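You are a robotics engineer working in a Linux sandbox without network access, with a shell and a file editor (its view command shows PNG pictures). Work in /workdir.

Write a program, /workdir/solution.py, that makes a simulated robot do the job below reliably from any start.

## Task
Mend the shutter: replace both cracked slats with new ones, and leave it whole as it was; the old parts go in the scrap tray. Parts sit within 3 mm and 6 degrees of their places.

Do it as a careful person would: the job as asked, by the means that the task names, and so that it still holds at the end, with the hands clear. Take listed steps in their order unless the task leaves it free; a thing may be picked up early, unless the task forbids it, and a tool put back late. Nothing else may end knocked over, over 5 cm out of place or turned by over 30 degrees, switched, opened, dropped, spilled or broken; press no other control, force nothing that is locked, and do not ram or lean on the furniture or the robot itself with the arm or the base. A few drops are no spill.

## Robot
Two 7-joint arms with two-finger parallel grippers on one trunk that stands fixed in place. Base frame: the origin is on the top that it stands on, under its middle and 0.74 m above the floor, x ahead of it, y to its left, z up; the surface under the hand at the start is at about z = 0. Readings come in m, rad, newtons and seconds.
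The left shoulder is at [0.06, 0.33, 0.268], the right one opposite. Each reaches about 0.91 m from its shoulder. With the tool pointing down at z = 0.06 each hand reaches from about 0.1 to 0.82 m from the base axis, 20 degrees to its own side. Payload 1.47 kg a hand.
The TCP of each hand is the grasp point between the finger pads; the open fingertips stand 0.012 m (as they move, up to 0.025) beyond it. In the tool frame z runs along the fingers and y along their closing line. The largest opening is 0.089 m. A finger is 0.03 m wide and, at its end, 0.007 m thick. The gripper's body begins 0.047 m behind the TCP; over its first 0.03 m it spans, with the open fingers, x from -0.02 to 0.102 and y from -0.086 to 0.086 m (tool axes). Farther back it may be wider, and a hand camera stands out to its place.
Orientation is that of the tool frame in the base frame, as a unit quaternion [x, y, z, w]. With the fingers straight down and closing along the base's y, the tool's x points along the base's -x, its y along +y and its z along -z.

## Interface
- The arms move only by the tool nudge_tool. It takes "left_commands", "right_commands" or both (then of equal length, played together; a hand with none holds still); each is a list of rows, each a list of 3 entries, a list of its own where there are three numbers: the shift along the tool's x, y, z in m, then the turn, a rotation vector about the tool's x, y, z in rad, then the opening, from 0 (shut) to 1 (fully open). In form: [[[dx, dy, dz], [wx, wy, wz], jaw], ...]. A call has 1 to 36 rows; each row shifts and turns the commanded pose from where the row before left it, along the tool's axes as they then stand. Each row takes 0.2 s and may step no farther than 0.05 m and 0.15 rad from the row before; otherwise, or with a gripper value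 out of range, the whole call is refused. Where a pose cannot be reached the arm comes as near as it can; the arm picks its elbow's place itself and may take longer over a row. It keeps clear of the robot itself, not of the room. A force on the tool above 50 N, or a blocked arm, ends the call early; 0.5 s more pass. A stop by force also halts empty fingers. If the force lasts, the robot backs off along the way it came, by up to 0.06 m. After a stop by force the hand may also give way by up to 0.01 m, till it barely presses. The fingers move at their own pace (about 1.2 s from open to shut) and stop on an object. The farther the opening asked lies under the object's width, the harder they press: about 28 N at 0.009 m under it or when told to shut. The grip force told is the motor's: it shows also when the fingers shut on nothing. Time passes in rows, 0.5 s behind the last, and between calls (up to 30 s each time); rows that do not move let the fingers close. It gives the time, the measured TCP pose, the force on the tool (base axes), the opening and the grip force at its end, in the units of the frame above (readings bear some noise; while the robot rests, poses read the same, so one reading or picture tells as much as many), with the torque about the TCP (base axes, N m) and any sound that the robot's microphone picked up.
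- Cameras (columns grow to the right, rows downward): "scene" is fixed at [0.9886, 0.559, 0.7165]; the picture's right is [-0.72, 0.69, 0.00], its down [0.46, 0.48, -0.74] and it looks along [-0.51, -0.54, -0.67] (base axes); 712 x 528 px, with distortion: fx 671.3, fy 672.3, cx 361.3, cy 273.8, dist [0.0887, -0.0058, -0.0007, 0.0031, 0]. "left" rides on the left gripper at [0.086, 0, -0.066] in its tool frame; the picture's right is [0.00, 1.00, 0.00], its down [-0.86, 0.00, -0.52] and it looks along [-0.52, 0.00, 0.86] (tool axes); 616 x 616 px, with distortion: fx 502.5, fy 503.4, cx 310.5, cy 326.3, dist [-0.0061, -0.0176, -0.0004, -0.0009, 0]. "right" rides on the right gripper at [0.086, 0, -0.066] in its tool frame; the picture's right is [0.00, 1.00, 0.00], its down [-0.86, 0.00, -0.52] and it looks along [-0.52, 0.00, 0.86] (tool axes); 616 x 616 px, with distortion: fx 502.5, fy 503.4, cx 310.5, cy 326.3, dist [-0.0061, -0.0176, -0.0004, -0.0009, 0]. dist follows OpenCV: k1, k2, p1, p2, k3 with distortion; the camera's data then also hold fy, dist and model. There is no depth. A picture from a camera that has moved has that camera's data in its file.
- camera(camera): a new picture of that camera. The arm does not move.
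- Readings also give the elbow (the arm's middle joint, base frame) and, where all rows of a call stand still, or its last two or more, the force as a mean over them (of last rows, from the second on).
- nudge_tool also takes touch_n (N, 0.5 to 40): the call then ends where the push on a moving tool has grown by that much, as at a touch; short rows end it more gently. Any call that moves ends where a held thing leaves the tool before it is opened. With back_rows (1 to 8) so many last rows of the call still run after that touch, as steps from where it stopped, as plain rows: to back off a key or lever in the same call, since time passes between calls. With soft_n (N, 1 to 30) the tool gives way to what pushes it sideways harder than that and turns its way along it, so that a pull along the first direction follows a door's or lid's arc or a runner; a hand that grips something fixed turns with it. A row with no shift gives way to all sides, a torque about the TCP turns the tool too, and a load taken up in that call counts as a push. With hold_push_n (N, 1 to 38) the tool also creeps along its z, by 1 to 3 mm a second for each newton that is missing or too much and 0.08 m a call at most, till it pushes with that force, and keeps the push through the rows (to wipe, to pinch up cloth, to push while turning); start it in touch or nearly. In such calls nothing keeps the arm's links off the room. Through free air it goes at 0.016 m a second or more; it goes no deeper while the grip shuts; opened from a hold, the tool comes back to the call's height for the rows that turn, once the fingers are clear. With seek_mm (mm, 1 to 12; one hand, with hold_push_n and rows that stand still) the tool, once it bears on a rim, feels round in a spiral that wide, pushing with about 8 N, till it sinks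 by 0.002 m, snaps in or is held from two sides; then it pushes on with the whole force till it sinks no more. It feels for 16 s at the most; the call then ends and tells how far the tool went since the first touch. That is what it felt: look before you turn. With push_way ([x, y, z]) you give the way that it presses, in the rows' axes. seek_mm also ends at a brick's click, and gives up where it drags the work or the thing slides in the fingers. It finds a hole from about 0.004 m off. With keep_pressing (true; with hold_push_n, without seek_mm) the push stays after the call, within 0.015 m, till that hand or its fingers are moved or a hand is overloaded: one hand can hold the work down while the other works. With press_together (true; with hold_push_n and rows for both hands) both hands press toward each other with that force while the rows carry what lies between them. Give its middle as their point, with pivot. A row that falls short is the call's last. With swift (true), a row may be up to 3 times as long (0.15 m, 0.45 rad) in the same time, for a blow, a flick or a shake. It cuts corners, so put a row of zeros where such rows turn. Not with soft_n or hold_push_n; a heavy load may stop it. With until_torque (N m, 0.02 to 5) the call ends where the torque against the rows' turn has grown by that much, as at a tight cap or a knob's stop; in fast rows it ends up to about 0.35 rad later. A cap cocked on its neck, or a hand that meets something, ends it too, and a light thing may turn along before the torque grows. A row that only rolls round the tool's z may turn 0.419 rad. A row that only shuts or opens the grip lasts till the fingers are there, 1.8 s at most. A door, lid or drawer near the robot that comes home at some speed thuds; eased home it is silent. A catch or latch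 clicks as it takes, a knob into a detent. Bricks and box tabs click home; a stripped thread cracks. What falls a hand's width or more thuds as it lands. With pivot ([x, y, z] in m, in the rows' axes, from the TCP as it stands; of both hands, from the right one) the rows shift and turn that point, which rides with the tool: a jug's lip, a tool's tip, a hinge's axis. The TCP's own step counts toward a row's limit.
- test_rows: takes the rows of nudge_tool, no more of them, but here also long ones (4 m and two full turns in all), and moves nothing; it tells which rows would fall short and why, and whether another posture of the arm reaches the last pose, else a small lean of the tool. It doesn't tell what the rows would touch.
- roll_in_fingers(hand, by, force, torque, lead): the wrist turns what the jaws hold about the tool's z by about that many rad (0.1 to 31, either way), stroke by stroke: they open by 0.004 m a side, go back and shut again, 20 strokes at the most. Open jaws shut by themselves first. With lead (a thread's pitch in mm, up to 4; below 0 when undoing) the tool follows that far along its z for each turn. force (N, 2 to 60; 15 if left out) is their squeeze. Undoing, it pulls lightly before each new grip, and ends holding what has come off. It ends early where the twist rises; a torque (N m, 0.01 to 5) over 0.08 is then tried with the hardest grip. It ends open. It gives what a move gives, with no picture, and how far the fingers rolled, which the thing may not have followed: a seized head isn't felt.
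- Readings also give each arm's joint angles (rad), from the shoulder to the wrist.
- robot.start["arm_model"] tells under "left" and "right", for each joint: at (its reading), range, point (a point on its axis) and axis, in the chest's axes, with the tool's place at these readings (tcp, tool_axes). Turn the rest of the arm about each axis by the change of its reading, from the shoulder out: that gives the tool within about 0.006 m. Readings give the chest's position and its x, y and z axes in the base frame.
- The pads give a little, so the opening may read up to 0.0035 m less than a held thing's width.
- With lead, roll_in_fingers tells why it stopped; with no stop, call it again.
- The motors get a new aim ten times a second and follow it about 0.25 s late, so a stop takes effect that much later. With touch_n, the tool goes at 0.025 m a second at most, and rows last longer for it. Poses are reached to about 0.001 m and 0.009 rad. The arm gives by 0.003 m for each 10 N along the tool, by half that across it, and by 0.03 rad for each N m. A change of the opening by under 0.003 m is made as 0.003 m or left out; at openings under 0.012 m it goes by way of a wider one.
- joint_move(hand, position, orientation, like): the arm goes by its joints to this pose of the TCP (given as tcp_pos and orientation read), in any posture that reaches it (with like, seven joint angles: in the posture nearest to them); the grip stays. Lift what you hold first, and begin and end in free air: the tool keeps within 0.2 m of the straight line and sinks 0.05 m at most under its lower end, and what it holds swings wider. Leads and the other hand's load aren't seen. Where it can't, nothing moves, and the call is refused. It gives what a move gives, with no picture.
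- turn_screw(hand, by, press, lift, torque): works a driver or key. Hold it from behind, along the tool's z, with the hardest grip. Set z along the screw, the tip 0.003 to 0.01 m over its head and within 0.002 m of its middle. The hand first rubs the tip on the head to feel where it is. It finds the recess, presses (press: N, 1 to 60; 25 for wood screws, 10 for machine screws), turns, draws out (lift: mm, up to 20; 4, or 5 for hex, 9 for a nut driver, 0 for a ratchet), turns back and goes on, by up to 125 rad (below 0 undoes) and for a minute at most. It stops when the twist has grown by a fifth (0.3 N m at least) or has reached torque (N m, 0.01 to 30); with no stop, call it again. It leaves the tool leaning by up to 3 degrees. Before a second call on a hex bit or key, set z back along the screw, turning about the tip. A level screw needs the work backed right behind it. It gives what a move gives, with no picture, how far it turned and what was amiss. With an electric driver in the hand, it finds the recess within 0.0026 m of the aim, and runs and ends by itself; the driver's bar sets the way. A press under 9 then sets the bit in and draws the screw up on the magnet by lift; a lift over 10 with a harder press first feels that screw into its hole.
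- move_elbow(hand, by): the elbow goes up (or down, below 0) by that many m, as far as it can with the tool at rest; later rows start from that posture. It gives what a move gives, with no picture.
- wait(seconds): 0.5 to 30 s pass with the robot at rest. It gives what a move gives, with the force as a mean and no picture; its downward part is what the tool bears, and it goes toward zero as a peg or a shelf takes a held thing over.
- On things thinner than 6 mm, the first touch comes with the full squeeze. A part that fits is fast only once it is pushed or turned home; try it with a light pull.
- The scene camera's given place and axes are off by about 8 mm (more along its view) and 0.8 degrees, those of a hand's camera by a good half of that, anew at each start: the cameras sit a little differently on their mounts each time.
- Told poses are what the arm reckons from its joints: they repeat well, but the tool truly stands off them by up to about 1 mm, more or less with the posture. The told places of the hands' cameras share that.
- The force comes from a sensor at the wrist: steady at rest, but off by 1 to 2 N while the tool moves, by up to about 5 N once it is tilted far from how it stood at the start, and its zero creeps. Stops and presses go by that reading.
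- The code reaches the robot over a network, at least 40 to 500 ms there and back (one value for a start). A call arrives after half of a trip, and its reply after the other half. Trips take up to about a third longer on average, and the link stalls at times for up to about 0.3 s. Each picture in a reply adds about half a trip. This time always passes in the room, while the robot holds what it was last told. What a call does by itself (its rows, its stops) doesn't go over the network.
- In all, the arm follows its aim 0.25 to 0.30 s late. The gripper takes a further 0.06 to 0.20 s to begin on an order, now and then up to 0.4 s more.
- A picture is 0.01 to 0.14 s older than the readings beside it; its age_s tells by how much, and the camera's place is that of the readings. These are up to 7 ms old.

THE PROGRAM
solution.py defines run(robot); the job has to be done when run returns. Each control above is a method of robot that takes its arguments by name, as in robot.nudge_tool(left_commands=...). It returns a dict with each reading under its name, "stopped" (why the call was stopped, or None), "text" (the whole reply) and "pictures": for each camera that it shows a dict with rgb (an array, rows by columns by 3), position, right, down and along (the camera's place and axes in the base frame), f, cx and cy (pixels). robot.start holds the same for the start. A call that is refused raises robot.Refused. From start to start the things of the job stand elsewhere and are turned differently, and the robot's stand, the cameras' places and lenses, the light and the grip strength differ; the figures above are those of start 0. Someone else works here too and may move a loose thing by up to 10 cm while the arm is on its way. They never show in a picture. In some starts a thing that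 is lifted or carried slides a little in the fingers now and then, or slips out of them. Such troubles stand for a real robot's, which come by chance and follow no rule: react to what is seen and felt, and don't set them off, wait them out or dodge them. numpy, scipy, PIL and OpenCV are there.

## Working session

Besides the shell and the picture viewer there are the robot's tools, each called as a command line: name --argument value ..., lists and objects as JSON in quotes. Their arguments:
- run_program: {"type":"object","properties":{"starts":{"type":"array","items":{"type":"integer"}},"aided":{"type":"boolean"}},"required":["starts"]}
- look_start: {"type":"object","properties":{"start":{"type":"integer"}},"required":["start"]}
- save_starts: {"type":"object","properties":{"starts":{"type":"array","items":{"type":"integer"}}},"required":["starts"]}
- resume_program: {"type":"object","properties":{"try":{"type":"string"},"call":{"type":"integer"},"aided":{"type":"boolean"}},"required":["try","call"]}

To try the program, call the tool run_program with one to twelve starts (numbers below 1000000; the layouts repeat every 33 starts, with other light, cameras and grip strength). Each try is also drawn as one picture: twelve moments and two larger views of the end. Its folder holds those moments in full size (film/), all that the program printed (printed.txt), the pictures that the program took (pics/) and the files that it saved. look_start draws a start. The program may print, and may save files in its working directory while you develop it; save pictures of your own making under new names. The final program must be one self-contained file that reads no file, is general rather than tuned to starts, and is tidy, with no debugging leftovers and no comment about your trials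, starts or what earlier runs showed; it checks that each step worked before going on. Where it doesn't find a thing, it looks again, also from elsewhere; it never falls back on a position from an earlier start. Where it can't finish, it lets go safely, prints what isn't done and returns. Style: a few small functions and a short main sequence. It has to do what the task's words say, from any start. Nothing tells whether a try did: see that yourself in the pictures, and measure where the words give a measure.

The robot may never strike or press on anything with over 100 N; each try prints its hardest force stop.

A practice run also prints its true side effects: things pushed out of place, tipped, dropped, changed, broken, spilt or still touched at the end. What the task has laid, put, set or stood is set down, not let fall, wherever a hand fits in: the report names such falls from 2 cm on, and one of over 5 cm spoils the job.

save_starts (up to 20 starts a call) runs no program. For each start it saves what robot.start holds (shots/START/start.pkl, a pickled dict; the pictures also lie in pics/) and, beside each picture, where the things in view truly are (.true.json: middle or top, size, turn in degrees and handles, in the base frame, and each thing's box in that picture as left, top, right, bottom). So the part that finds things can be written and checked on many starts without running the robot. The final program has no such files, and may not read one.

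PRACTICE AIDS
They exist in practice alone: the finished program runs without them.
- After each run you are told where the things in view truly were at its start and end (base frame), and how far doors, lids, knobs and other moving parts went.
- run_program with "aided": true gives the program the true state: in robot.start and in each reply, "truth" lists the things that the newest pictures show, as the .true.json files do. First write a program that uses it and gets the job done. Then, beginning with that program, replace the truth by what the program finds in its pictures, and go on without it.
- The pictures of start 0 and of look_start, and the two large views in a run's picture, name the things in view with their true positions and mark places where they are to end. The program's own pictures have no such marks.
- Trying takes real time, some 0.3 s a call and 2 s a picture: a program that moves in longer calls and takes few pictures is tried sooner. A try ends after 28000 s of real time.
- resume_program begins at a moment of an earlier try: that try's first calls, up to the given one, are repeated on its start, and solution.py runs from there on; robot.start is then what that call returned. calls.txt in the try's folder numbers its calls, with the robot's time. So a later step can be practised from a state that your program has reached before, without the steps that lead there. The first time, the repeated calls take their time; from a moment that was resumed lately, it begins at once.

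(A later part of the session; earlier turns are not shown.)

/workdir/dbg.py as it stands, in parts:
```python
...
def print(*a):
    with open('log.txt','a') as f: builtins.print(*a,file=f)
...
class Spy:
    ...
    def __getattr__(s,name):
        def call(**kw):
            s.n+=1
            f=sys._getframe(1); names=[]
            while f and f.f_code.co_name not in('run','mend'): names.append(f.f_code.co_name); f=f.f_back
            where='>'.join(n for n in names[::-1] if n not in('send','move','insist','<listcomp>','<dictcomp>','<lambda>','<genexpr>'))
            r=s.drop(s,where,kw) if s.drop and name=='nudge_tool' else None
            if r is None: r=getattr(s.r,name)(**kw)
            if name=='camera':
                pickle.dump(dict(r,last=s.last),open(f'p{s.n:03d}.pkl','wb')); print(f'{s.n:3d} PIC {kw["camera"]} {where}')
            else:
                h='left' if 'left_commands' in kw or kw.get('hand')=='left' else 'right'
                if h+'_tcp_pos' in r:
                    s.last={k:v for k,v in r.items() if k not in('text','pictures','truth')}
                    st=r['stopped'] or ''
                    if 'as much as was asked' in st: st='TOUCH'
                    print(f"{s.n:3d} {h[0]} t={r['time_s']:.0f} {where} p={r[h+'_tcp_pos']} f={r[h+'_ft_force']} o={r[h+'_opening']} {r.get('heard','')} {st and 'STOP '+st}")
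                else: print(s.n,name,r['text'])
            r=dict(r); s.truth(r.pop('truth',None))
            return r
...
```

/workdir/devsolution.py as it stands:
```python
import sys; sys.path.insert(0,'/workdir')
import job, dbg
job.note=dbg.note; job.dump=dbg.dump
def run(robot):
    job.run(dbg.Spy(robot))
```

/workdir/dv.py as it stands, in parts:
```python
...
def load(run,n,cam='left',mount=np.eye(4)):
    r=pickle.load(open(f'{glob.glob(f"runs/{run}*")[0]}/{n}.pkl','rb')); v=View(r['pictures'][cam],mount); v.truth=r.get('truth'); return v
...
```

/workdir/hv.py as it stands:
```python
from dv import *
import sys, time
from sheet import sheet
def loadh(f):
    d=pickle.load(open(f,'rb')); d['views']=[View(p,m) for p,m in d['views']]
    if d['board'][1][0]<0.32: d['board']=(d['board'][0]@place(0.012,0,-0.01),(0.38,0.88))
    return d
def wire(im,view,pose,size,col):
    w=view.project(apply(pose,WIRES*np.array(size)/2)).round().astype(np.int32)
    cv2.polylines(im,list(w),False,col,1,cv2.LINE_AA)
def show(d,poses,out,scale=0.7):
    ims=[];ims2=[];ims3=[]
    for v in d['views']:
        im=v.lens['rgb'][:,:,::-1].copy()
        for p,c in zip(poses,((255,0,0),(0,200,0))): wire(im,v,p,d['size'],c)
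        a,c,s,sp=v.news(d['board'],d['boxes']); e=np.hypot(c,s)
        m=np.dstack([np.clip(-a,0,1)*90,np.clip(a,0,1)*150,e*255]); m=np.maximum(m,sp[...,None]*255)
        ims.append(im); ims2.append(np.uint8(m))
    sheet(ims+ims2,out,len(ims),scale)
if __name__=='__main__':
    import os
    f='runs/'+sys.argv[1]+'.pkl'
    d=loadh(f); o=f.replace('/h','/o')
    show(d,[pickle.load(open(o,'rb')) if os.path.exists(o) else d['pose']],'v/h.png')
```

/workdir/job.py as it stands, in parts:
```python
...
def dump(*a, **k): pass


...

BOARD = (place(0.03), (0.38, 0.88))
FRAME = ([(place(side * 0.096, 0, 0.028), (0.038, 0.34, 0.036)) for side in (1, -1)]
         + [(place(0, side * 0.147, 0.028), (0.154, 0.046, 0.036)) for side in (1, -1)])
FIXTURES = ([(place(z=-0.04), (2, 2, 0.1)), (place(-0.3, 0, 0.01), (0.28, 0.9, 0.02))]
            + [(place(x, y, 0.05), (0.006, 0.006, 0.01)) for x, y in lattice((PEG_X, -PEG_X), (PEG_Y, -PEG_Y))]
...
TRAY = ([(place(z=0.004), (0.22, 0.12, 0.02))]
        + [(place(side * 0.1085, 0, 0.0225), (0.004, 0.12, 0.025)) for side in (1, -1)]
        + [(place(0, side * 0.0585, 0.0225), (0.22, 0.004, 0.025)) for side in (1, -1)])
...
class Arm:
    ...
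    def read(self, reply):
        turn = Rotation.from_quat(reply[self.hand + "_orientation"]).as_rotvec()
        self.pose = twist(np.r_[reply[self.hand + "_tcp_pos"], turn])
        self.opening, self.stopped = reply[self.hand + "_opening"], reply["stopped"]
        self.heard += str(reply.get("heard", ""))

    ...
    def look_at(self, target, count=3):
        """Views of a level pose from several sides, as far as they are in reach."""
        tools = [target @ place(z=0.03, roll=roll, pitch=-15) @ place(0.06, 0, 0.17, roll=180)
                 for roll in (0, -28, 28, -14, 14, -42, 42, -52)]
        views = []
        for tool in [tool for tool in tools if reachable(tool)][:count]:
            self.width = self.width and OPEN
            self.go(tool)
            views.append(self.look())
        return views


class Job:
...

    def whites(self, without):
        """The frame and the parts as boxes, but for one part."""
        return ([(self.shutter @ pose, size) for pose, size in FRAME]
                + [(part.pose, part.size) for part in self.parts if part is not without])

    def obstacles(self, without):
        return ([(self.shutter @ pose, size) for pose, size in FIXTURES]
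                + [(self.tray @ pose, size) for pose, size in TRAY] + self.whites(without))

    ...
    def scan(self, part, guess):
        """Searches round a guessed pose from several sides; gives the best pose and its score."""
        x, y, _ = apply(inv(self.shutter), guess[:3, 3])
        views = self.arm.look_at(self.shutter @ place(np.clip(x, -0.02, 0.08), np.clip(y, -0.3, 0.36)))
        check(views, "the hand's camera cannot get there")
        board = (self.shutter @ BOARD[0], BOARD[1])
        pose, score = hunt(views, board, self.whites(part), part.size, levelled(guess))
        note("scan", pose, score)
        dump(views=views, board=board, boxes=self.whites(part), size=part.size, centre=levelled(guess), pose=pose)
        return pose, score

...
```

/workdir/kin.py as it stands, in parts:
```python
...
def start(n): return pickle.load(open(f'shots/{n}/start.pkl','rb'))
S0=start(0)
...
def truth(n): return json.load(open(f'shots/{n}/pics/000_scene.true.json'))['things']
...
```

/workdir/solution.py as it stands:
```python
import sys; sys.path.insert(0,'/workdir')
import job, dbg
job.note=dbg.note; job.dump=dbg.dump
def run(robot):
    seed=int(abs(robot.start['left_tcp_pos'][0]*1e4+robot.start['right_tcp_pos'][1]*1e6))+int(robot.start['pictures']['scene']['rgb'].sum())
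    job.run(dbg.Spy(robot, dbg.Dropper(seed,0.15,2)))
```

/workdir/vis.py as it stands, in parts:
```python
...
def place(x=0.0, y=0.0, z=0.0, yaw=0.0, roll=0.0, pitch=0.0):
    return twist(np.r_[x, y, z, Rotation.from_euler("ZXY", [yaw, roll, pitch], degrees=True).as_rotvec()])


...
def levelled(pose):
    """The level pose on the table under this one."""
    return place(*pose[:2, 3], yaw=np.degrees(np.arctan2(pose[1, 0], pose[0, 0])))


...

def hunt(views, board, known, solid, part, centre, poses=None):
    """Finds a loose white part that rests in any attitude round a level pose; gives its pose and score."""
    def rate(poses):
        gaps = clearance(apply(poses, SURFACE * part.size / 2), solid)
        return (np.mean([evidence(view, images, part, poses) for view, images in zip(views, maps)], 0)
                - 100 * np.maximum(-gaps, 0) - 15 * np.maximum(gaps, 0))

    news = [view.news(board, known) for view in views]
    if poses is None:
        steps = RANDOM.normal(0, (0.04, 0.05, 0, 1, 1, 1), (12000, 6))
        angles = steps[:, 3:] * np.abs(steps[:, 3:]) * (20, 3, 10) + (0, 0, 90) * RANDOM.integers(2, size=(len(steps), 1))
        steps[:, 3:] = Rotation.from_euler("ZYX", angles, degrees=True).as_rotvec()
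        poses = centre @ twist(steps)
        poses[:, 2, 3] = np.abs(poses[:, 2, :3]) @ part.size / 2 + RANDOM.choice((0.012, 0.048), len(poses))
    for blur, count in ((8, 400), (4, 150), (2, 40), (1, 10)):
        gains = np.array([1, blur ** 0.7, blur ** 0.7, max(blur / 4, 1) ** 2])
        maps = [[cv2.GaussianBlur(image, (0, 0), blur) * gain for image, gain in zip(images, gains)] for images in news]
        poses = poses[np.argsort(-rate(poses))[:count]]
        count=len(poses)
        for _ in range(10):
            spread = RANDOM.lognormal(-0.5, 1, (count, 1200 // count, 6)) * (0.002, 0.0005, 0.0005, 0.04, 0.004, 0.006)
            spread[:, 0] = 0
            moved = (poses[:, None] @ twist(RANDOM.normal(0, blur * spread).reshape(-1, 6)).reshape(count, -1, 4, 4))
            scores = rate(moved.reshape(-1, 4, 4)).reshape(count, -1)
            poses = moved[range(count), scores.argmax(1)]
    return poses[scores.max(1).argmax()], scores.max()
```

View /workdir/v/h.png

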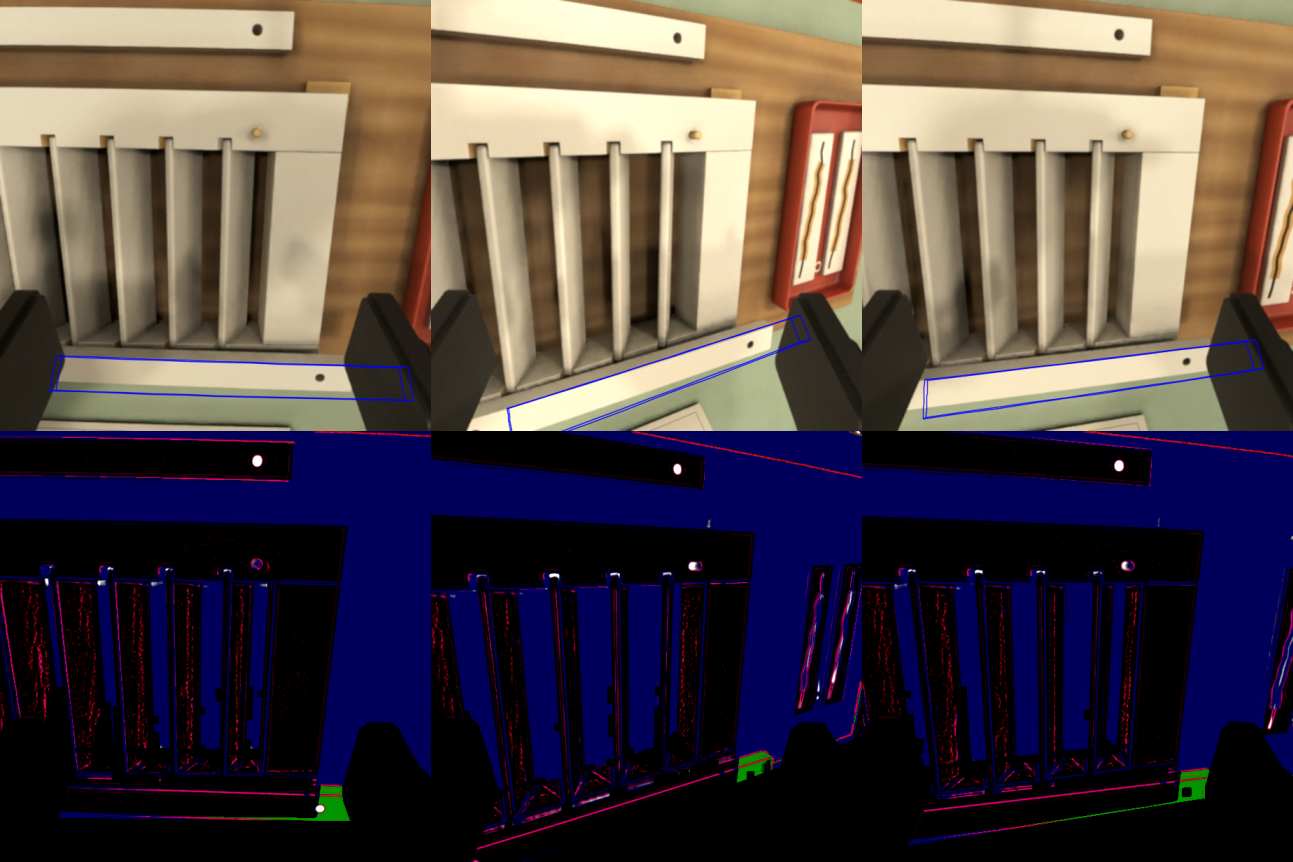

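```bash
cd /workdir && cat kin.py; grep -B2 -A1 -E "blocked" runs/016_start*/log.txt | cut -c1-330 | head -40; head -c 1500 runs/016_start6/calls.txt
```

```text
from vis import *
import pickle, json
np.set_printoptions(precision=3,suppress=True,linewidth=200)
def start(n): return pickle.load(open(f'shots/{n}/start.pkl','rb'))
S0=start(0)
def fk(hand,q,S=S0,points=False):
    m=S['arm_model'][hand]; T=np.eye(4); pts=[]
    for a,p,ax,x in zip(m['at'],m['point'],m['axis'],q):
        pts.append(apply(T,p))
        T=T@place(*p)@twist(np.r_[0,0,0,np.array(ax)*(x-a)])@place(*-np.array(p))
    tool=place(*m['tcp']); tool[:3,:3]=np.array(m['tool_axes']).T
    C=place(*S['chest position'])
    if points: return apply(C,pts)
    return C@T@tool
def ik(hand,goal,like):
    lo,hi=np.array(S0['arm_model'][hand]['range']).T
    f=lambda q:np.r_[untwist(inv(goal)@fk(hand,q))*[1,1,1,.3,.3,.3]*1000,(q-like)*0.3]
    r=least_squares(f,np.clip(like,lo+.01,hi-.01),bounds=(lo,hi))
    return r.x,np.linalg.norm(r.fun[:6])
def truth(n): return json.load(open(f'shots/{n}/pics/000_scene.true.json'))['things']
if __name__=='__main__':
    for n in range(33):
        s=start(n); T=truth(n)
        fr=[t for t in T if t['name']=='shutter frame'][0]
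        other=[(t['name'],t['centre'],t['size']) for t in T if 'centre' in t and not any(k in t['name'] for k in('shutter','slat','strip','scrap')) and t['centre'][2]>-0.02]
        print(n,fr['centre'][:2],fr['yaw'],'L',np.round(s['left_joint angles'],1),'R',np.round(s['right_joint angles'],1),np.round(s['right_elbow'],2),other)
runs/016_start12/log.txt-    # tray [ 0.4957 -0.2534 -0.0024] ypr=[-0.05  0.07  0.1 ] 0.683
runs/016_start12/log.txt-    # held [ 0.56 -1.95  0.11  0.54  0.36  1.06] 0.952
runs/016_start12/log.txt:109 l t=168 scrap_slat>put_down>go p=[0.5182, -0.2501, 0.0782] f=[1.1, 0.8, -0.6] o=0.036  STOP stopped in row 5 (left hand): the arm was blocked (upper arm on something outside); the commanded pose is now the measured one
runs/016_start12/log.txt-      TRUE cracked slat [0.498, -0.253, 0.059] yaw -90.0 tilt 172 [0.053, 0.065]
--
runs/016_start12/log.txt-    # tray [ 0.4957 -0.2529 -0.0021] ypr=[-0.03  0.05  0.08] 0.607
runs/016_start12/log.txt-    # held [-0.14  0.08 -0.02 -0.12  0.08  0.16] 0.969
runs/016_start12/log.txt:115 l t=175 scrap_slat>put_down>go p=[0.5133, -0.2548, 0.0771] f=[-1.1, -0.8, -1.1] o=0.036  STOP stopped in row 5 (left hand): the arm was blocked (upper arm on something outside); the commanded pose is now the measured one
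runs/016_start12/log.txt-      TRUE cracked slat [0.494, -0.257, 0.057] yaw -90.0 tilt 174 [0.052, 0.063]
--
runs/016_start6/log.txt-      TRUE cracked slat [0.493, -0.236, 0.049] yaw -90.0 tilt 180 [0.045, 0.053]
runs/016_start6/log.txt-235 l t=419 scrap_slat>put_down>go p=[0.5146, -0.2353, 0.0709] f=[0.6, -0.1, 0.2] o=0.0359  
runs/016_start6/log.txt:236 l t=422 scrap_slat>put_down p=[0.5202, -0.2353, 0.063] f=[0.4, -0.2, 0.2] o=0.0359  STOP stopped in row 9 (left hand): the arm was blocked (upper arm on something outside); the commanded pose is now the measured one
runs/016_start6/log.txt-      TRUE cracked slat [0.499, -0.236, 0.042] yaw -90.0 tilt 179 [0.038, 0.046]
1 2.3 s joint_move
2 7.4 s joint_move
3 10.6 s nudge_tool
4 11.0 s camera
5 14.4 s nudge_tool
6 14.7 s camera
7 17.0 s nudge_tool
8 17.3 s camera
9 20.8 s nudge_tool
10 21.1 s camera
11 24.3 s nudge_tool
12 24.6 s camera
13 29.2 s nudge_tool
14 30.3 s nudge_tool
15 32.7 s nudge_tool
16 34.6 s nudge_tool
17 36.1 s nudge_tool
18 38.2 s nudge_tool
19 40.2 s nudge_tool
20 41.9 s nudge_tool
21 44.2 s nudge_tool
22 45.5 s nudge_tool
23 46.9 s nudge_tool
24 48.2 s nudge_tool
25 49.2 s nudge_tool
26 50.9 s nudge_tool
27 52.2 s nudge_tool
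28 55.6 s nudge_tool
29 58.9 s nudge_tool
30 59.2 s camera
31 61.1 s nudge_tool
32 61.4 s camera
33 64.9 s nudge_tool
34 66.7 s nudge_tool
35 67.0 s camera
36 74.6 s nudge_tool
37 75.9 s nudge_tool
38 78.2 s nudge_tool
39 80.0 s nudge_tool
40 82.1 s nudge_tool
41 83.5 s nudge_tool
42 83.9 s camera
43 85.5 s nudge_tool
44 86.5 s nudge_tool
45 87.6 s nudge_tool
46 90.5 s nudge_tool
47 92.0 s nudge_tool
48 93.2 s nudge_tool
49 94.7 s nudge_tool
50 97.1 s nudge_tool
51 97.4 s camera
52 101.1 s nudge_tool
53 102.8 s nudge_tool
54 104.7 s nudge_tool
55 106.3 s nudge_tool
56 107.6 s nudge_tool
57 109.9 s nudge_tool
58 111.5 s nudge_tool
59 113.6 s nudge_tool
60 114.9 s nudge_tool
61 116.7 s nudge_tool
62 118.0 s nudge_tool
63 121.5 s nudge_tool
64 124.8 s nudge_tool
65 125.2 s camera
66 126.7 s nudge_tool
67 129.7 s nudge_tool
68 131.2 s nudge_tool
69 132.4 s nudge_tool
70 133.9 s nudge_tool
71 136.0 s nudge_tool
72 136.3 s camera
73 137.6 s nudge_tool
74 1
```

```bash
cd /workdir && python - <<'EOF'
from kin import *
import glob
print(S0['arm_model']['left'])
# all camera pickles hold 'last' with joints/elbow
for run in ('016_start12','016_start6'):
    for f in sorted(glob.glob(f'runs/{run}/p*.pkl')):
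        d=pickle.load(open(f,'rb')); L=d['last']
        if L['left_tcp_pos'][1]<-0.1: print(f[5:],L['left_tcp_pos'],L['left_elbow'],L['left_joint angles'])
for n in range(33):
    T=truth(n); fr=[t for t in T if t['name']=='shutter frame'][0]; lf=[t for t in T if 'leaflet' in t['name']]
    print(n,fr['centre'][:2],fr['yaw'],[(t['centre'][:2],t['yaw']) for t in lf], start(n)['chest position'])
EOF
```

```text
{'at': [1.19363, -0.66654, -0.70058, 2.23315, -0.41329, 1.45979, -2.485], 'range': [[-3.05433, 3.05433], [-2.02458, 2.05949], [-3.05433, 3.05433], [-0.05236, 3.15905], [-3.05433, 3.05433], [-1.65806, 3.10669], [-3.05433, 3.05433]], 'point': [[0.06, 0.33, 0.0], [0.06, 0.33, 0.0], [-0.0067, 0.4984, 0.2303], [0.0364, 0.4816, 0.2551], [0.3311, 0.2936, 0.2878], [0.3311, 0.2936, 0.2878], [0.3914, 0.2472, 0.1909]], 'axis': [[0.0, 0.0, -1.0], [0.9297, 0.3683, 0.0], [0.2277, -0.5749, -0.7859], [0.5242, 0.7526, -0.3986], [-0.7871, 0.6068, 0.1105], [0.6106, 0.792, 0.0006], [-0.0005, -0.0004, 1.0]], 'slides': [False, False, False, False, False, False, False], 'tcp': [0.3915, 0.2473, 0.0411], 'tool_axes': [[-1.0, 0.0002, -0.0005], [0.0002, 1.0, 0.0004], [0.0005, 0.0004, -1.0]]}
016_start12/p089.pkl [0.5069, -0.1266, 0.1895] [0.2101, 0.1162, 0.4099] [0.944, 0.895, 0.077, 0.873, -0.541, 1.646, 0.977]
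016_start12/p091.pkl [0.5049, -0.1641, 0.2084] [0.2001, 0.182, 0.485] [0.761, 0.579, 0.195, 1.36, -0.363, 1.08, 1.066]
016_start12/p095.pkl [0.5049, -0.1195, 0.2047] [0.177, 0.2422, 0.527] [0.55, 0.34, 0.271, 1.812, -0.168, 0.646, 0.939]
016_start12/p101.pkl [0.4891, -0.1225, 0.189] [0.2069, 0.1289, 0.4311] [0.901, 0.819, 0.178, 1.007, -0.593, 1.625, 1.042]
016_start12/p108.pkl [0.5155, -0.1496, 0.0999] [0.273, 0.263, 0.465] [0.161, 0.7, 0.656, 1.799, 0.229, 0.387, 0.421]
016_start12/p114.pkl [0.5156, -0.1534, 0.1008] [0.269, 0.257, 0.467] [0.199, 0.689, 0.623, 1.792, 0.257, 0.382, 0.41]
016_start12/p122.pkl [0.5107, -0.145, 0.21] [0.1991, 0.1959, 0.495] [0.707, 0.531, 0.222, 1.436, -0.368, 1.042, 1.047]
016_start12/p126.pkl [0.5097, -0.1018, 0.2054] [0.1739, 0.2511, 0.5311] [0.497, 0.312, 0.295, 1.85, -0.164, 0.637, 0.901]
016_start12/p128.pkl [0.5091, -0.219, 0.2092] [0.216, 0.1398, 0.436] [0.838, 0.796, 0.209, 1.002, -0.387, 1.225, 1.087]
016_start12/p130.pkl [0.5083, -0.1361, 0.1887] [0.193, 0.2561, 0.5239] [0.358, 0.372, 0.454, 1.944, 0.0, 0.333, 0.803]
016_start12/p132.pkl [0.51, -0.1752, 0.206] [0.2, 0.211, 0.5021] [0.625, 0.492, 0.281, 1.581, -0.258, 0.74, 1.047]
016_start12/p162.pkl [0.5151, -0.1526, 0.0993] [0.2391, 0.2189, 0.478] [0.482, 0.614, 0.298, 1.756, 0.663, 0.478, 0.145]
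016_start12/p168.pkl [0.5163, -0.2065, 0.1495] [0.233, 0.1998, 0.472] [0.586, 0.641, 0.246, 1.567, 0.555, 0.588, 0.342]
016_start12/p170.pkl [0.5091, -0.2328, 0.2097] [0.1958, 0.113, 0.419] [1.047, 0.862, -0.175, 0.888, -0.084, 1.243, 0.96]
016_start12/p172.pkl [0.5093, -0.1477, 0.1895] [0.1691, 0.2232, 0.5229] [0.761, 0.363, 0.049, 1.899, 0.318, 0.358, 0.604]
016_start12/p174.pkl [0.5091, -0.1882, 0.2048] [0.1731, 0.178, 0.498] [0.962, 0.513, -0.117, 1.538, 0.01, 0.738, 0.899]
016_start6/p081.pkl [0.5151, -0.1485, 0.101] [0.221, 0.2019, 0.4831] [0.648, 0.586, 0.098, 1.754, 0.841, 0.536, 0.042]
016_start6/p087.pkl [0.5085, -0.2378, 0.2107] [0.188, 0.102, 0.4111] [1.127, 0.902, -0.353, 0.845, 0.068, 1.26, 0.916]
016_start6/p089.pkl [0.5073, -0.1544, 0.1893] [0.1539, 0.204, 0.521] [0.993, 0.382, -0.192, 1.869, 0.49, 0.394, 0.497]
016_start6/p091.pkl [0.5096, -0.1933, 0.204] [0.157, 0.1579, 0.4911] [1.147, 0.555, -0.349, 1.504, 0.185, 0.764, 0.808]
016_start6/p127.pkl [0.5108, -0.1496, 0.2099] [0.141, 0.142, 0.4839] [1.307, 0.607, -0.593, 1.421, 0.161, 1.023, 0.761]
016_start6/p131.pkl [0.5107, -0.1061, 0.2055] [0.1292, 0.198, 0.5259] [1.283, 0.367, -0.567, 1.82, 0.286, 0.67, 0.625]
016_start6/p141.pkl [0.5146, -0.1708, 0.2107] [0.154, 0.1331, 0.4701] [1.243, 0.667, -0.511, 1.297, 0.12, 1.07, 0.805]
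016_start6/p145.pkl [0.5145, -0.1265, 0.2043] [0.1389, 0.189, 0.518] [1.213, 0.412, -0.482, 1.742, 0.257, 0.691, 0.66]
016_start6/p153.pkl [0.5148, -0.1545, 0.2102] [0.1539, 0.1462, 0.4821] [1.215, 0.604, -0.471, 1.382, 0.08, 1.03, 0.806]
016_start6/p157.pkl [0.5157, -0.1114, 0.2049] [0.14, 0.2009, 0.5239] [1.168, 0.37, -0.443, 1.789, 0.23, 0.672, 0.656]
016_start6/p167.pkl [0.5149, -0.1539, 0.2101] [0.1558, 0.15, 0.4839] [1.187, 0.593, -0.428, 1.388, 0.045, 1.026, 0.826]
016_start6/p171.pkl [0.5156, -0.1094, 0.2052] [0.1448, 0.2079, 0.5259] [1.086, 0.351, -0.351, 1.801, 0.173, 0.66, 0.696]
016_start6/p181.pkl [0.5159, -0.1657, 0.2108] [0.1639, 0.1449, 0.477] [1.148, 0.627, -0.377, 1.319, 0.028, 1.056, 0.848]
016_start6/p185.pkl [0.5158, -0.1229, 0.2043] [0.151, 0.203, 0.5211] [1.052, 0.382, -0.302, 1.752, 0.152, 0.677, 0.721]
016_start6/p194.pkl [0.517, -0.1534, 0.2106] [0.1641, 0.154, 0.484] [1.126, 0.59, -0.351, 1.372, -0.002, 1.037, 0.843]
016_start6/p198.pkl [0.5167, -0.1098, 0.2047] [0.1498, 0.2121, 0.5261] [1.018, 0.349, -0.278, 1.796, 0.129, 0.658, 0.716]
016_start6/p208.pkl [0.5162, -0.1535, 0.2109] [0.165, 0.156, 0.4849] [1.112, 0.583, -0.328, 1.377, -0.023, 1.035, 0.864]
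016_start6/p212.pkl [0.5173, -0.1084, 0.2042] [0.1511, 0.2128, 0.5261] [0.995, 0.347, -0.253, 1.794, 0.112, 0.661, 0.73]
016_start6/p222.pkl [0.5173, -0.1642, 0.2102] [0.171, 0.1501, 0.4781] [1.089, 0.618, -0.291, 1.314, -0.038, 1.063, 0.88]
016_start6/p226.pkl [0.5169, -0.1212, 0.2043] [0.1551, 0.2101, 0.5229] [0.977, 0.367, -0.218, 1.768, 0.094, 0.654, 0.763]
016_start6/p233.pkl [0.5146, -0.1534, 0.1] [0.233, 0.212, 0.48] [0.543, 0.606, 0.229, 1.751, 0.73, 0.499, 0.106]
016_start6/p240.pkl [0.5182, -0.2329, 0.098] [0.2461, 0.1012, 0.308] [0.904, 1.26, -0.08, 0.433, 0.077, 1.428, 0.869]
0 [0.483, 0.06] 90.0 [([0.189, 0.032], 87.0)] [0.0003, 0.0001, 0.2678]
1 [0.482, 0.01] 90.0 [([0.184, -0.006], 90.0)] [-0.0001, -0.0, 0.268]
2 [0.483, 0.01] 90.0 [([0.188, 0.057], 89.0)] [0.0001, 0.0001, 0.268]
3 [0.483, 0.01] 90.0 [([0.211, 0.037], 88.0)] [0.0001, -0.0001, 0.2679]
4 [0.483, 0.01] 90.0 [([0.189, 0.014], 84.0)] [0.0001, 0.0001, 0.2678]
5 [0.483, 0.06] 90.0 [([0.195, 0.045], 86.0)] [0.0001, 0.0002, 0.268]
6 [0.483, 0.06] 90.0 [([0.229, -0.023], 90.0)] [-0.0002, 0.0001, 0.2679]
7 [0.483, 0.06] 90.0 [([0.216, 0.054], 87.0)] [0.0002, 0.0001, 0.2681]
8 [0.483, 0.06] 90.0 [([0.22, -0.042], 89.0)] [-0.0, 0.0001, 0.2681]
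9 [0.454, 0.055] 45.0 [([0.299, 0.32], 51.0)] [-0.0, 0.0, 0.2682]
10 [0.483, 0.16] 90.0 [([0.203, 0.052], 85.0)] [-0.0002, -0.0002, 0.268]
11 [0.454, -0.016] 45.0 [] [0.0002, 0.0001, 0.2681]
12 [0.482, 0.06] 90.0 [([0.18, 0.043], 91.0)] [0.0002, 0.0, 0.2681]
13 [0.483, 0.06] 90.0 [([0.211, 0.048], 92.0)] [-0.0, 0.0003, 0.268]
14 [0.482, 0.06] 90.0 [([0.19, -0.042], 96.0)] [-0.0001, 0.0, 0.2679]
15 [0.384, 0.055] 45.0 [([0.256, 0.296], 45.0)] [-0.0001, -0.0, 0.2679]
16 [0.483, 0.06] 90.0 [([0.198, 0.066], 90.0)] [0.0001, -0.0, 0.2679]
17 [0.455, 0.054] 45.0 [([0.335, 0.432], 61.0)] [-0.0001, 0.0001, 0.268]
18 [0.483, 0.06] 90.0 [([0.206, 0.046], 88.0)] [-0.0002, 0.0, 0.2678]
19 [0.483, 0.06] 90.0 [([0.196, 0.032], 86.0)] [0.0001, -0.0, 0.268]
20 [0.483, 0.11] 90.0 [([0.216, 0.005], 91.0)] [-0.0001, -0.0002, 0.2681]
21 [0.455, -0.016] 45.0 [] [0.0001, 0.0001, 0.268]
22 [0.454, 0.055] 45.0 [([0.232, 0.25], 50.0)] [0.0, -0.0001, 0.2678]
23 [0.482, 0.06] 90.0 [([0.198, 0.05], 82.0)] [-0.0002, 0.0, 0.2681]
24 [0.482, 0.06] 90.0 [([0.212, 0.016], 90.0)] [-0.0, -0.0, 0.2678]
25 [0.483, 0.01] 90.0 [([0.174, 0.003], 95.0)] [-0.0001, -0.0001, 0.268]
26 [0.454, 0.055] 45.0 [([0.276, 0.296], 44.0)] [0.0002, -0.0002, 0.268]
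27 [0.454, 0.055] 45.0 [([0.292, 0.313], 41.0)] [0.0001, 0.0001, 0.2681]
28 [0.483, 0.01] 90.0 [([0.207, 0.01], 96.0)] [-0.0001, 0.0001, 0.268]
29 [0.483, 0.01] 90.0 [([0.175, -0.002], 85.0)] [-0.0001, -0.0, 0.268]
30 [0.433, 0.01] 90.0 [([0.179, 0.029], 90.0)] [-0.0001, -0.0001, 0.268]
31 [0.483, 0.06] 90.0 [([0.192, 0.051], 83.0)] [0.0, -0.0, 0.268]
32 [0.433, 0.06] 90.0 [([0.168, -0.003], 87.0)] [0.0001, -0.0001, 0.2681]
```

```bash
cd /workdir && python - <<'EOF'
s=open('vis.py').read()
s=s.replace("def hunt(views, board, known, solid, part, centre, poses=None):","def hunt(views, board, known, solid, part, centre, poses=None):")
open('vis.py','w').write(s)
s=open('dbg.py').read()
s=s.replace("""            r=dict(r); s.truth""","""                if 'left_elbow' in r:
                    with open('joints.txt','a') as f: builtins.print(repr((s.n,where,r['left_joint angles'],r['right_joint angles'])),file=f)
            r=dict(r); s.truth""")
open('dbg.py','w').write(s)
s=open('job.py').read()
s=s.replace("BOARD = (place(0.03), (0.38, 0.88))","BOARD = (place(0.035, 0, 0.03), (0.37, 0.88))")
s=s.replace("""        tools = [target @ place(z=0.03, roll=roll, pitch=-15) @ place(0.06, 0, 0.17, roll=180)
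                 for roll in (0, -28, 28, -14, 14, -42, 42, -52)]""","""        tools = [target @ place(z=0.03, roll=roll, pitch=pitch) @ place(0.06, 0, 0.17, roll=180)
                 for roll, pitch in ((-28, -8), (0, -28), (28, -8), (14, -8), (-14, -28), (-42, -28), (42, -28), (-52, -8))]""")
s=s.replace("np.clip(x, -0.02, 0.08)","np.clip(x, -0.06, 0.1)")
s=s.replace("pose, score = hunt(views, board, self.whites(part), part.size, levelled(guess))","pose, score = hunt(views, board, self.whites(part), self.obstacles(part, GROOVED), part, levelled(guess))")
s=s.replace("dump(views=views, board=board,","dump(views=views, solid=self.obstacles(part, GROOVED), board=board,")
s=s.replace("""    def whites(self, without):
        \"\"\"The frame and the parts as boxes, but for one part.\"\"\"
        return ([(self.shutter @ pose, size) for pose, size in FRAME]""","""    def whites(self, without, frame=FRAME):
        \"\"\"The frame and the parts as boxes, but for one part.\"\"\"
        return ([(self.shutter @ pose, size) for pose, size in frame]""")
s=s.replace("def obstacles(self, without):","def obstacles(self, without, frame=FRAME):").replace("for pose, size in TRAY] + self.whites(without))","for pose, size in TRAY] + self.whites(without, frame))")
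s=s.replace("FIXTURES = (","GROOVED = FRAME[2:] + [(place(side * 0.1, 0, 0.028), (0.03, 0.34, 0.036)) for side in (1, -1)]\nFIXTURES = (",1)
open('job.py','w').write(s)
s=open('hv.py').read()
s=s.replace("d['board'][0]@place(0.012,0,-0.01),(0.38,0.88)","d['board'][0]@place(0.017,0,0.02),(0.37,0.88)")
open('hv.py','w').write(s)
EOF
cp devsolution.py solution.py; grep -h "leaflet" runs/00*/log.txt runs/01*/log.txt | wc -l; for d in runs/00* runs/01*; do n=$(grep -c "TRUE shutter leaflet" $d/log.txt 2>/dev/null); [ "${n:-0}" -gt 0 ] && echo $d $n $(grep "TRUE shutter leaflet" $d/log.txt | tail -1 | cut -c25-80); done
```

```text
23
runs/009_start27 2 et [0.298, 0.309, 0.133] yaw 42.0 tilt 0 [0.0, 0.265]
runs/012_start2 10 et [0.137, 0.043, 0.133] yaw 99.0 tilt 0 [0.0, 0.265]
runs/012_start27 4 et [0.287, 0.311, 0.133] yaw 52.0 tilt 0 [0.0, 0.265]
runs/013_start27 1 et [0.297, 0.31, 0.133] yaw 42.0 tilt 0 [0.0, 0.265]
runs/014_start6 4 et [0.141, -0.018, 0.133] yaw 80.0 tilt 0 [0.0, 0.265]
runs/016_start12 1 et [0.189, 0.044, 0.133] yaw 92.0 tilt 0 [0.0, 0.265]
runs/016_start6 1 et [0.209, -0.03, 0.133] yaw 84.0 tilt 0 [0.0, 0.265]
```

run_program --starts '[2,27,22]' --aided true

```text
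start 2: the program ran to its end; ended at 486 s after 272 calls; force stops 1, the hardest at 50 N; side effects: none; picture: runs/017_start2/film.png
truly, at the start (base frame, m): shutter slat middle [0.485, -0.09, 0.03], turned 90.0 degrees; shutter slat middle [0.485, -0.05, 0.03], turned 90.0 degrees; shutter slat middle [0.495, 0.28, 0.032], turned -174.0 degrees; shutter slat middle [0.495, 0.34, 0.032], turned -174.0 degrees; shutter slat middle [0.485, 0.07, 0.03], turned 90.0 degrees; shutter slat middle [0.485, 0.11, 0.03], turned 90.0 degrees; cover strip middle [0.574, 0.01, 0.053], turned 90.0 degrees; cover strip middle [0.396, 0.01, 0.053], turned 90.0 degrees; cracked slat middle [0.485, -0.01, 0.03], turned 90.0 degrees; cracked slat middle [0.485, 0.03, 0.03], turned 90.0 degrees; scrap tray top [0.495, -0.3, 0.014], turned 90.0 degrees; shutter frame middle [0.483, 0.01, 0.033], turned 90.0 degrees; scrap tray middle [0.495, -0.3, 0.023], turned 90.0 degrees; shutter work board middle [0.505, 0.01, 0.014], turned 90.0 degrees; shutter leaflet middle [0.188, 0.057, 0.133], turned 89.0 degrees
truly, at the end (base frame, m): shutter slat middle [0.485, -0.09, 0.029], turned 90.0 degrees; shutter slat middle [0.485, -0.05, 0.029], turned 90.0 degrees; shutter slat middle [0.485, 0.03, 0.029], turned 90.0 degrees; shutter slat middle [0.485, -0.01, 0.029], turned 90.0 degrees; shutter slat middle [0.485, 0.07, 0.029], turned 90.0 degrees; shutter slat middle [0.485, 0.11, 0.029], turned 90.0 degrees; cover strip middle [0.574, 0.01, 0.053], turned 90.0 degrees; cover strip middle [0.396, 0.01, 0.053], turned 90.0 degrees; cracked slat middle [0.491, -0.332, 0.018], turned 91.0 degrees; cracked slat middle [0.492, -0.284, 0.018], turned 92.0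 degrees; scrap tray top [0.495, -0.3, 0.014], turned 90.0 degrees; shutter frame middle [0.482, 0.01, 0.033], turned 90.0 degrees; shutter work board middle [0.505, 0.01, 0.014], turned 90.0 degrees; scrap tray middle [0.495, -0.3, 0.023], turned 90.0 degrees; shutter leaflet middle [0.211, 0.055, 0.133], turned 86.0 degrees

start 27: the program ran to its end; ended at 450 s after 288 calls; force stops 1, the hardest at 50 N; side effects: none; picture: runs/017_start27/film.png
truly, at the start (base frame, m): shutter slat middle [0.385, -0.018, 0.03], turned 45.0 degrees; shutter slat middle [0.414, 0.011, 0.03], turned 45.0 degrees; shutter slat middle [0.654, 0.237, 0.032], turned 141.0 degrees; shutter slat middle [0.697, 0.279, 0.032], turned 141.0 degrees; shutter slat middle [0.499, 0.096, 0.03], turned 45.0 degrees; shutter slat middle [0.527, 0.124, 0.03], turned 45.0 degrees; cover strip middle [0.519, -0.01, 0.053], turned 45.0 degrees; cover strip middle [0.393, 0.116, 0.053], turned 45.0 degrees; cracked slat middle [0.442, 0.039, 0.03], turned 45.0 degrees; cracked slat middle [0.47, 0.067, 0.03], turned 45.0 degrees; scrap tray top [0.244, -0.173, 0.014], turned 45.0 degrees; shutter leaflet middle [0.292, 0.313, 0.133], turned 41.0 degrees; shutter frame middle [0.454, 0.055, 0.033], turned 45.0 degrees; shutter work board middle [0.47, 0.039, 0.014], turned 45.0 degrees; scrap tray middle [0.244, -0.173, 0.023], turned 45.0 degrees
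truly, at the end (base frame, m): shutter slat middle [0.386, -0.018, 0.029], turned 45.0 degrees; shutter slat middle [0.414, 0.011, 0.029], turned 45.0 degrees; shutter slat middle [0.471, 0.067, 0.029], turned 45.0 degrees; shutter slat middle [0.443, 0.039, 0.029], turned 45.0 degrees; shutter slat middle [0.499, 0.095, 0.029], turned 45.0 degrees; shutter slat middle [0.528, 0.124, 0.029], turned 45.0 degrees; cover strip middle [0.52, -0.01, 0.053], turned 45.0 degrees; cover strip middle [0.394, 0.116, 0.053], turned 45.0 degrees; cracked slat middle [0.199, -0.217, 0.018], turned -136.0 degrees; cracked slat middle [0.23, -0.188, 0.018], turned 45.0 degrees; scrap tray top [0.218, -0.201, 0.014], turned 44.0 degrees; shutter frame middle [0.455, 0.055, 0.033], turned 45.0 degrees; shutter work board middle [0.471, 0.039, 0.014], turned 45.0 degrees; shutter leaflet middle [0.34, 0.305, 0.133], turned 47.0 degrees; scrap tray middle [0.218, -0.201, 0.023], turned 44.0 degrees

start 22: the program ran to its end; ended at 277 s after 182 calls; force stops 0; side effects: none; picture: runs/017_start22/film.png
truly, at the start (base frame, m): shutter slat middle [0.385, -0.018, 0.03], turned 45.0 degrees; shutter slat middle [0.414, 0.011, 0.03], turned 45.0 degrees; shutter slat middle [0.654, 0.237, 0.032], turned 141.0 degrees; shutter slat middle [0.697, 0.279, 0.032], turned 141.0 degrees; shutter slat middle [0.499, 0.096, 0.03], turned 45.0 degrees; shutter slat middle [0.527, 0.124, 0.03], turned 45.0 degrees; cover strip middle [0.519, -0.01, 0.053], turned 45.0 degrees; cover strip middle [0.393, 0.116, 0.053], turned 45.0 degrees; cracked slat middle [0.442, 0.039, 0.03], turned 45.0 degrees; cracked slat middle [0.47, 0.067, 0.03], turned 45.0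 degrees; scrap tray top [0.244, -0.173, 0.014], turned 45.0 degrees; shutter leaflet middle [0.232, 0.25, 0.133], turned 50.0 degrees; shutter frame middle [0.454, 0.055, 0.033], turned 45.0 degrees; scrap tray middle [0.244, -0.173, 0.023], turned 45.0 degrees; shutter work board middle [0.47, 0.039, 0.014], turned 45.0 degrees
truly, at the end (base frame, m): shutter slat middle [0.386, -0.018, 0.029], turned 45.0 degrees; shutter slat middle [0.415, 0.01, 0.029], turned 45.0 degrees; shutter slat middle [0.471, 0.067, 0.029], turned 45.0 degrees; shutter slat middle [0.443, 0.039, 0.029], turned 45.0 degrees; shutter slat middle [0.5, 0.095, 0.029], turned 45.0 degrees; shutter slat middle [0.528, 0.123, 0.029], turned 45.0 degrees; cover strip middle [0.52, -0.01, 0.053], turned 45.0 degrees; cover strip middle [0.394, 0.116, 0.053], turned 45.0 degrees; cracked slat middle [0.221, -0.192, 0.018], turned 46.0 degrees; cracked slat middle [0.253, -0.159, 0.018], turned 46.0 degrees; scrap tray top [0.244, -0.174, 0.014], turned 45.0 degrees; shutter frame middle [0.456, 0.055, 0.033], turned 45.0 degrees; shutter work board middle [0.47, 0.039, 0.014], turned 45.0 degrees; scrap tray middle [0.244, -0.174, 0.023], turned 45.0 degrees; shutter leaflet middle [0.232, 0.25, 0.133], turned 50.0 degrees
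```

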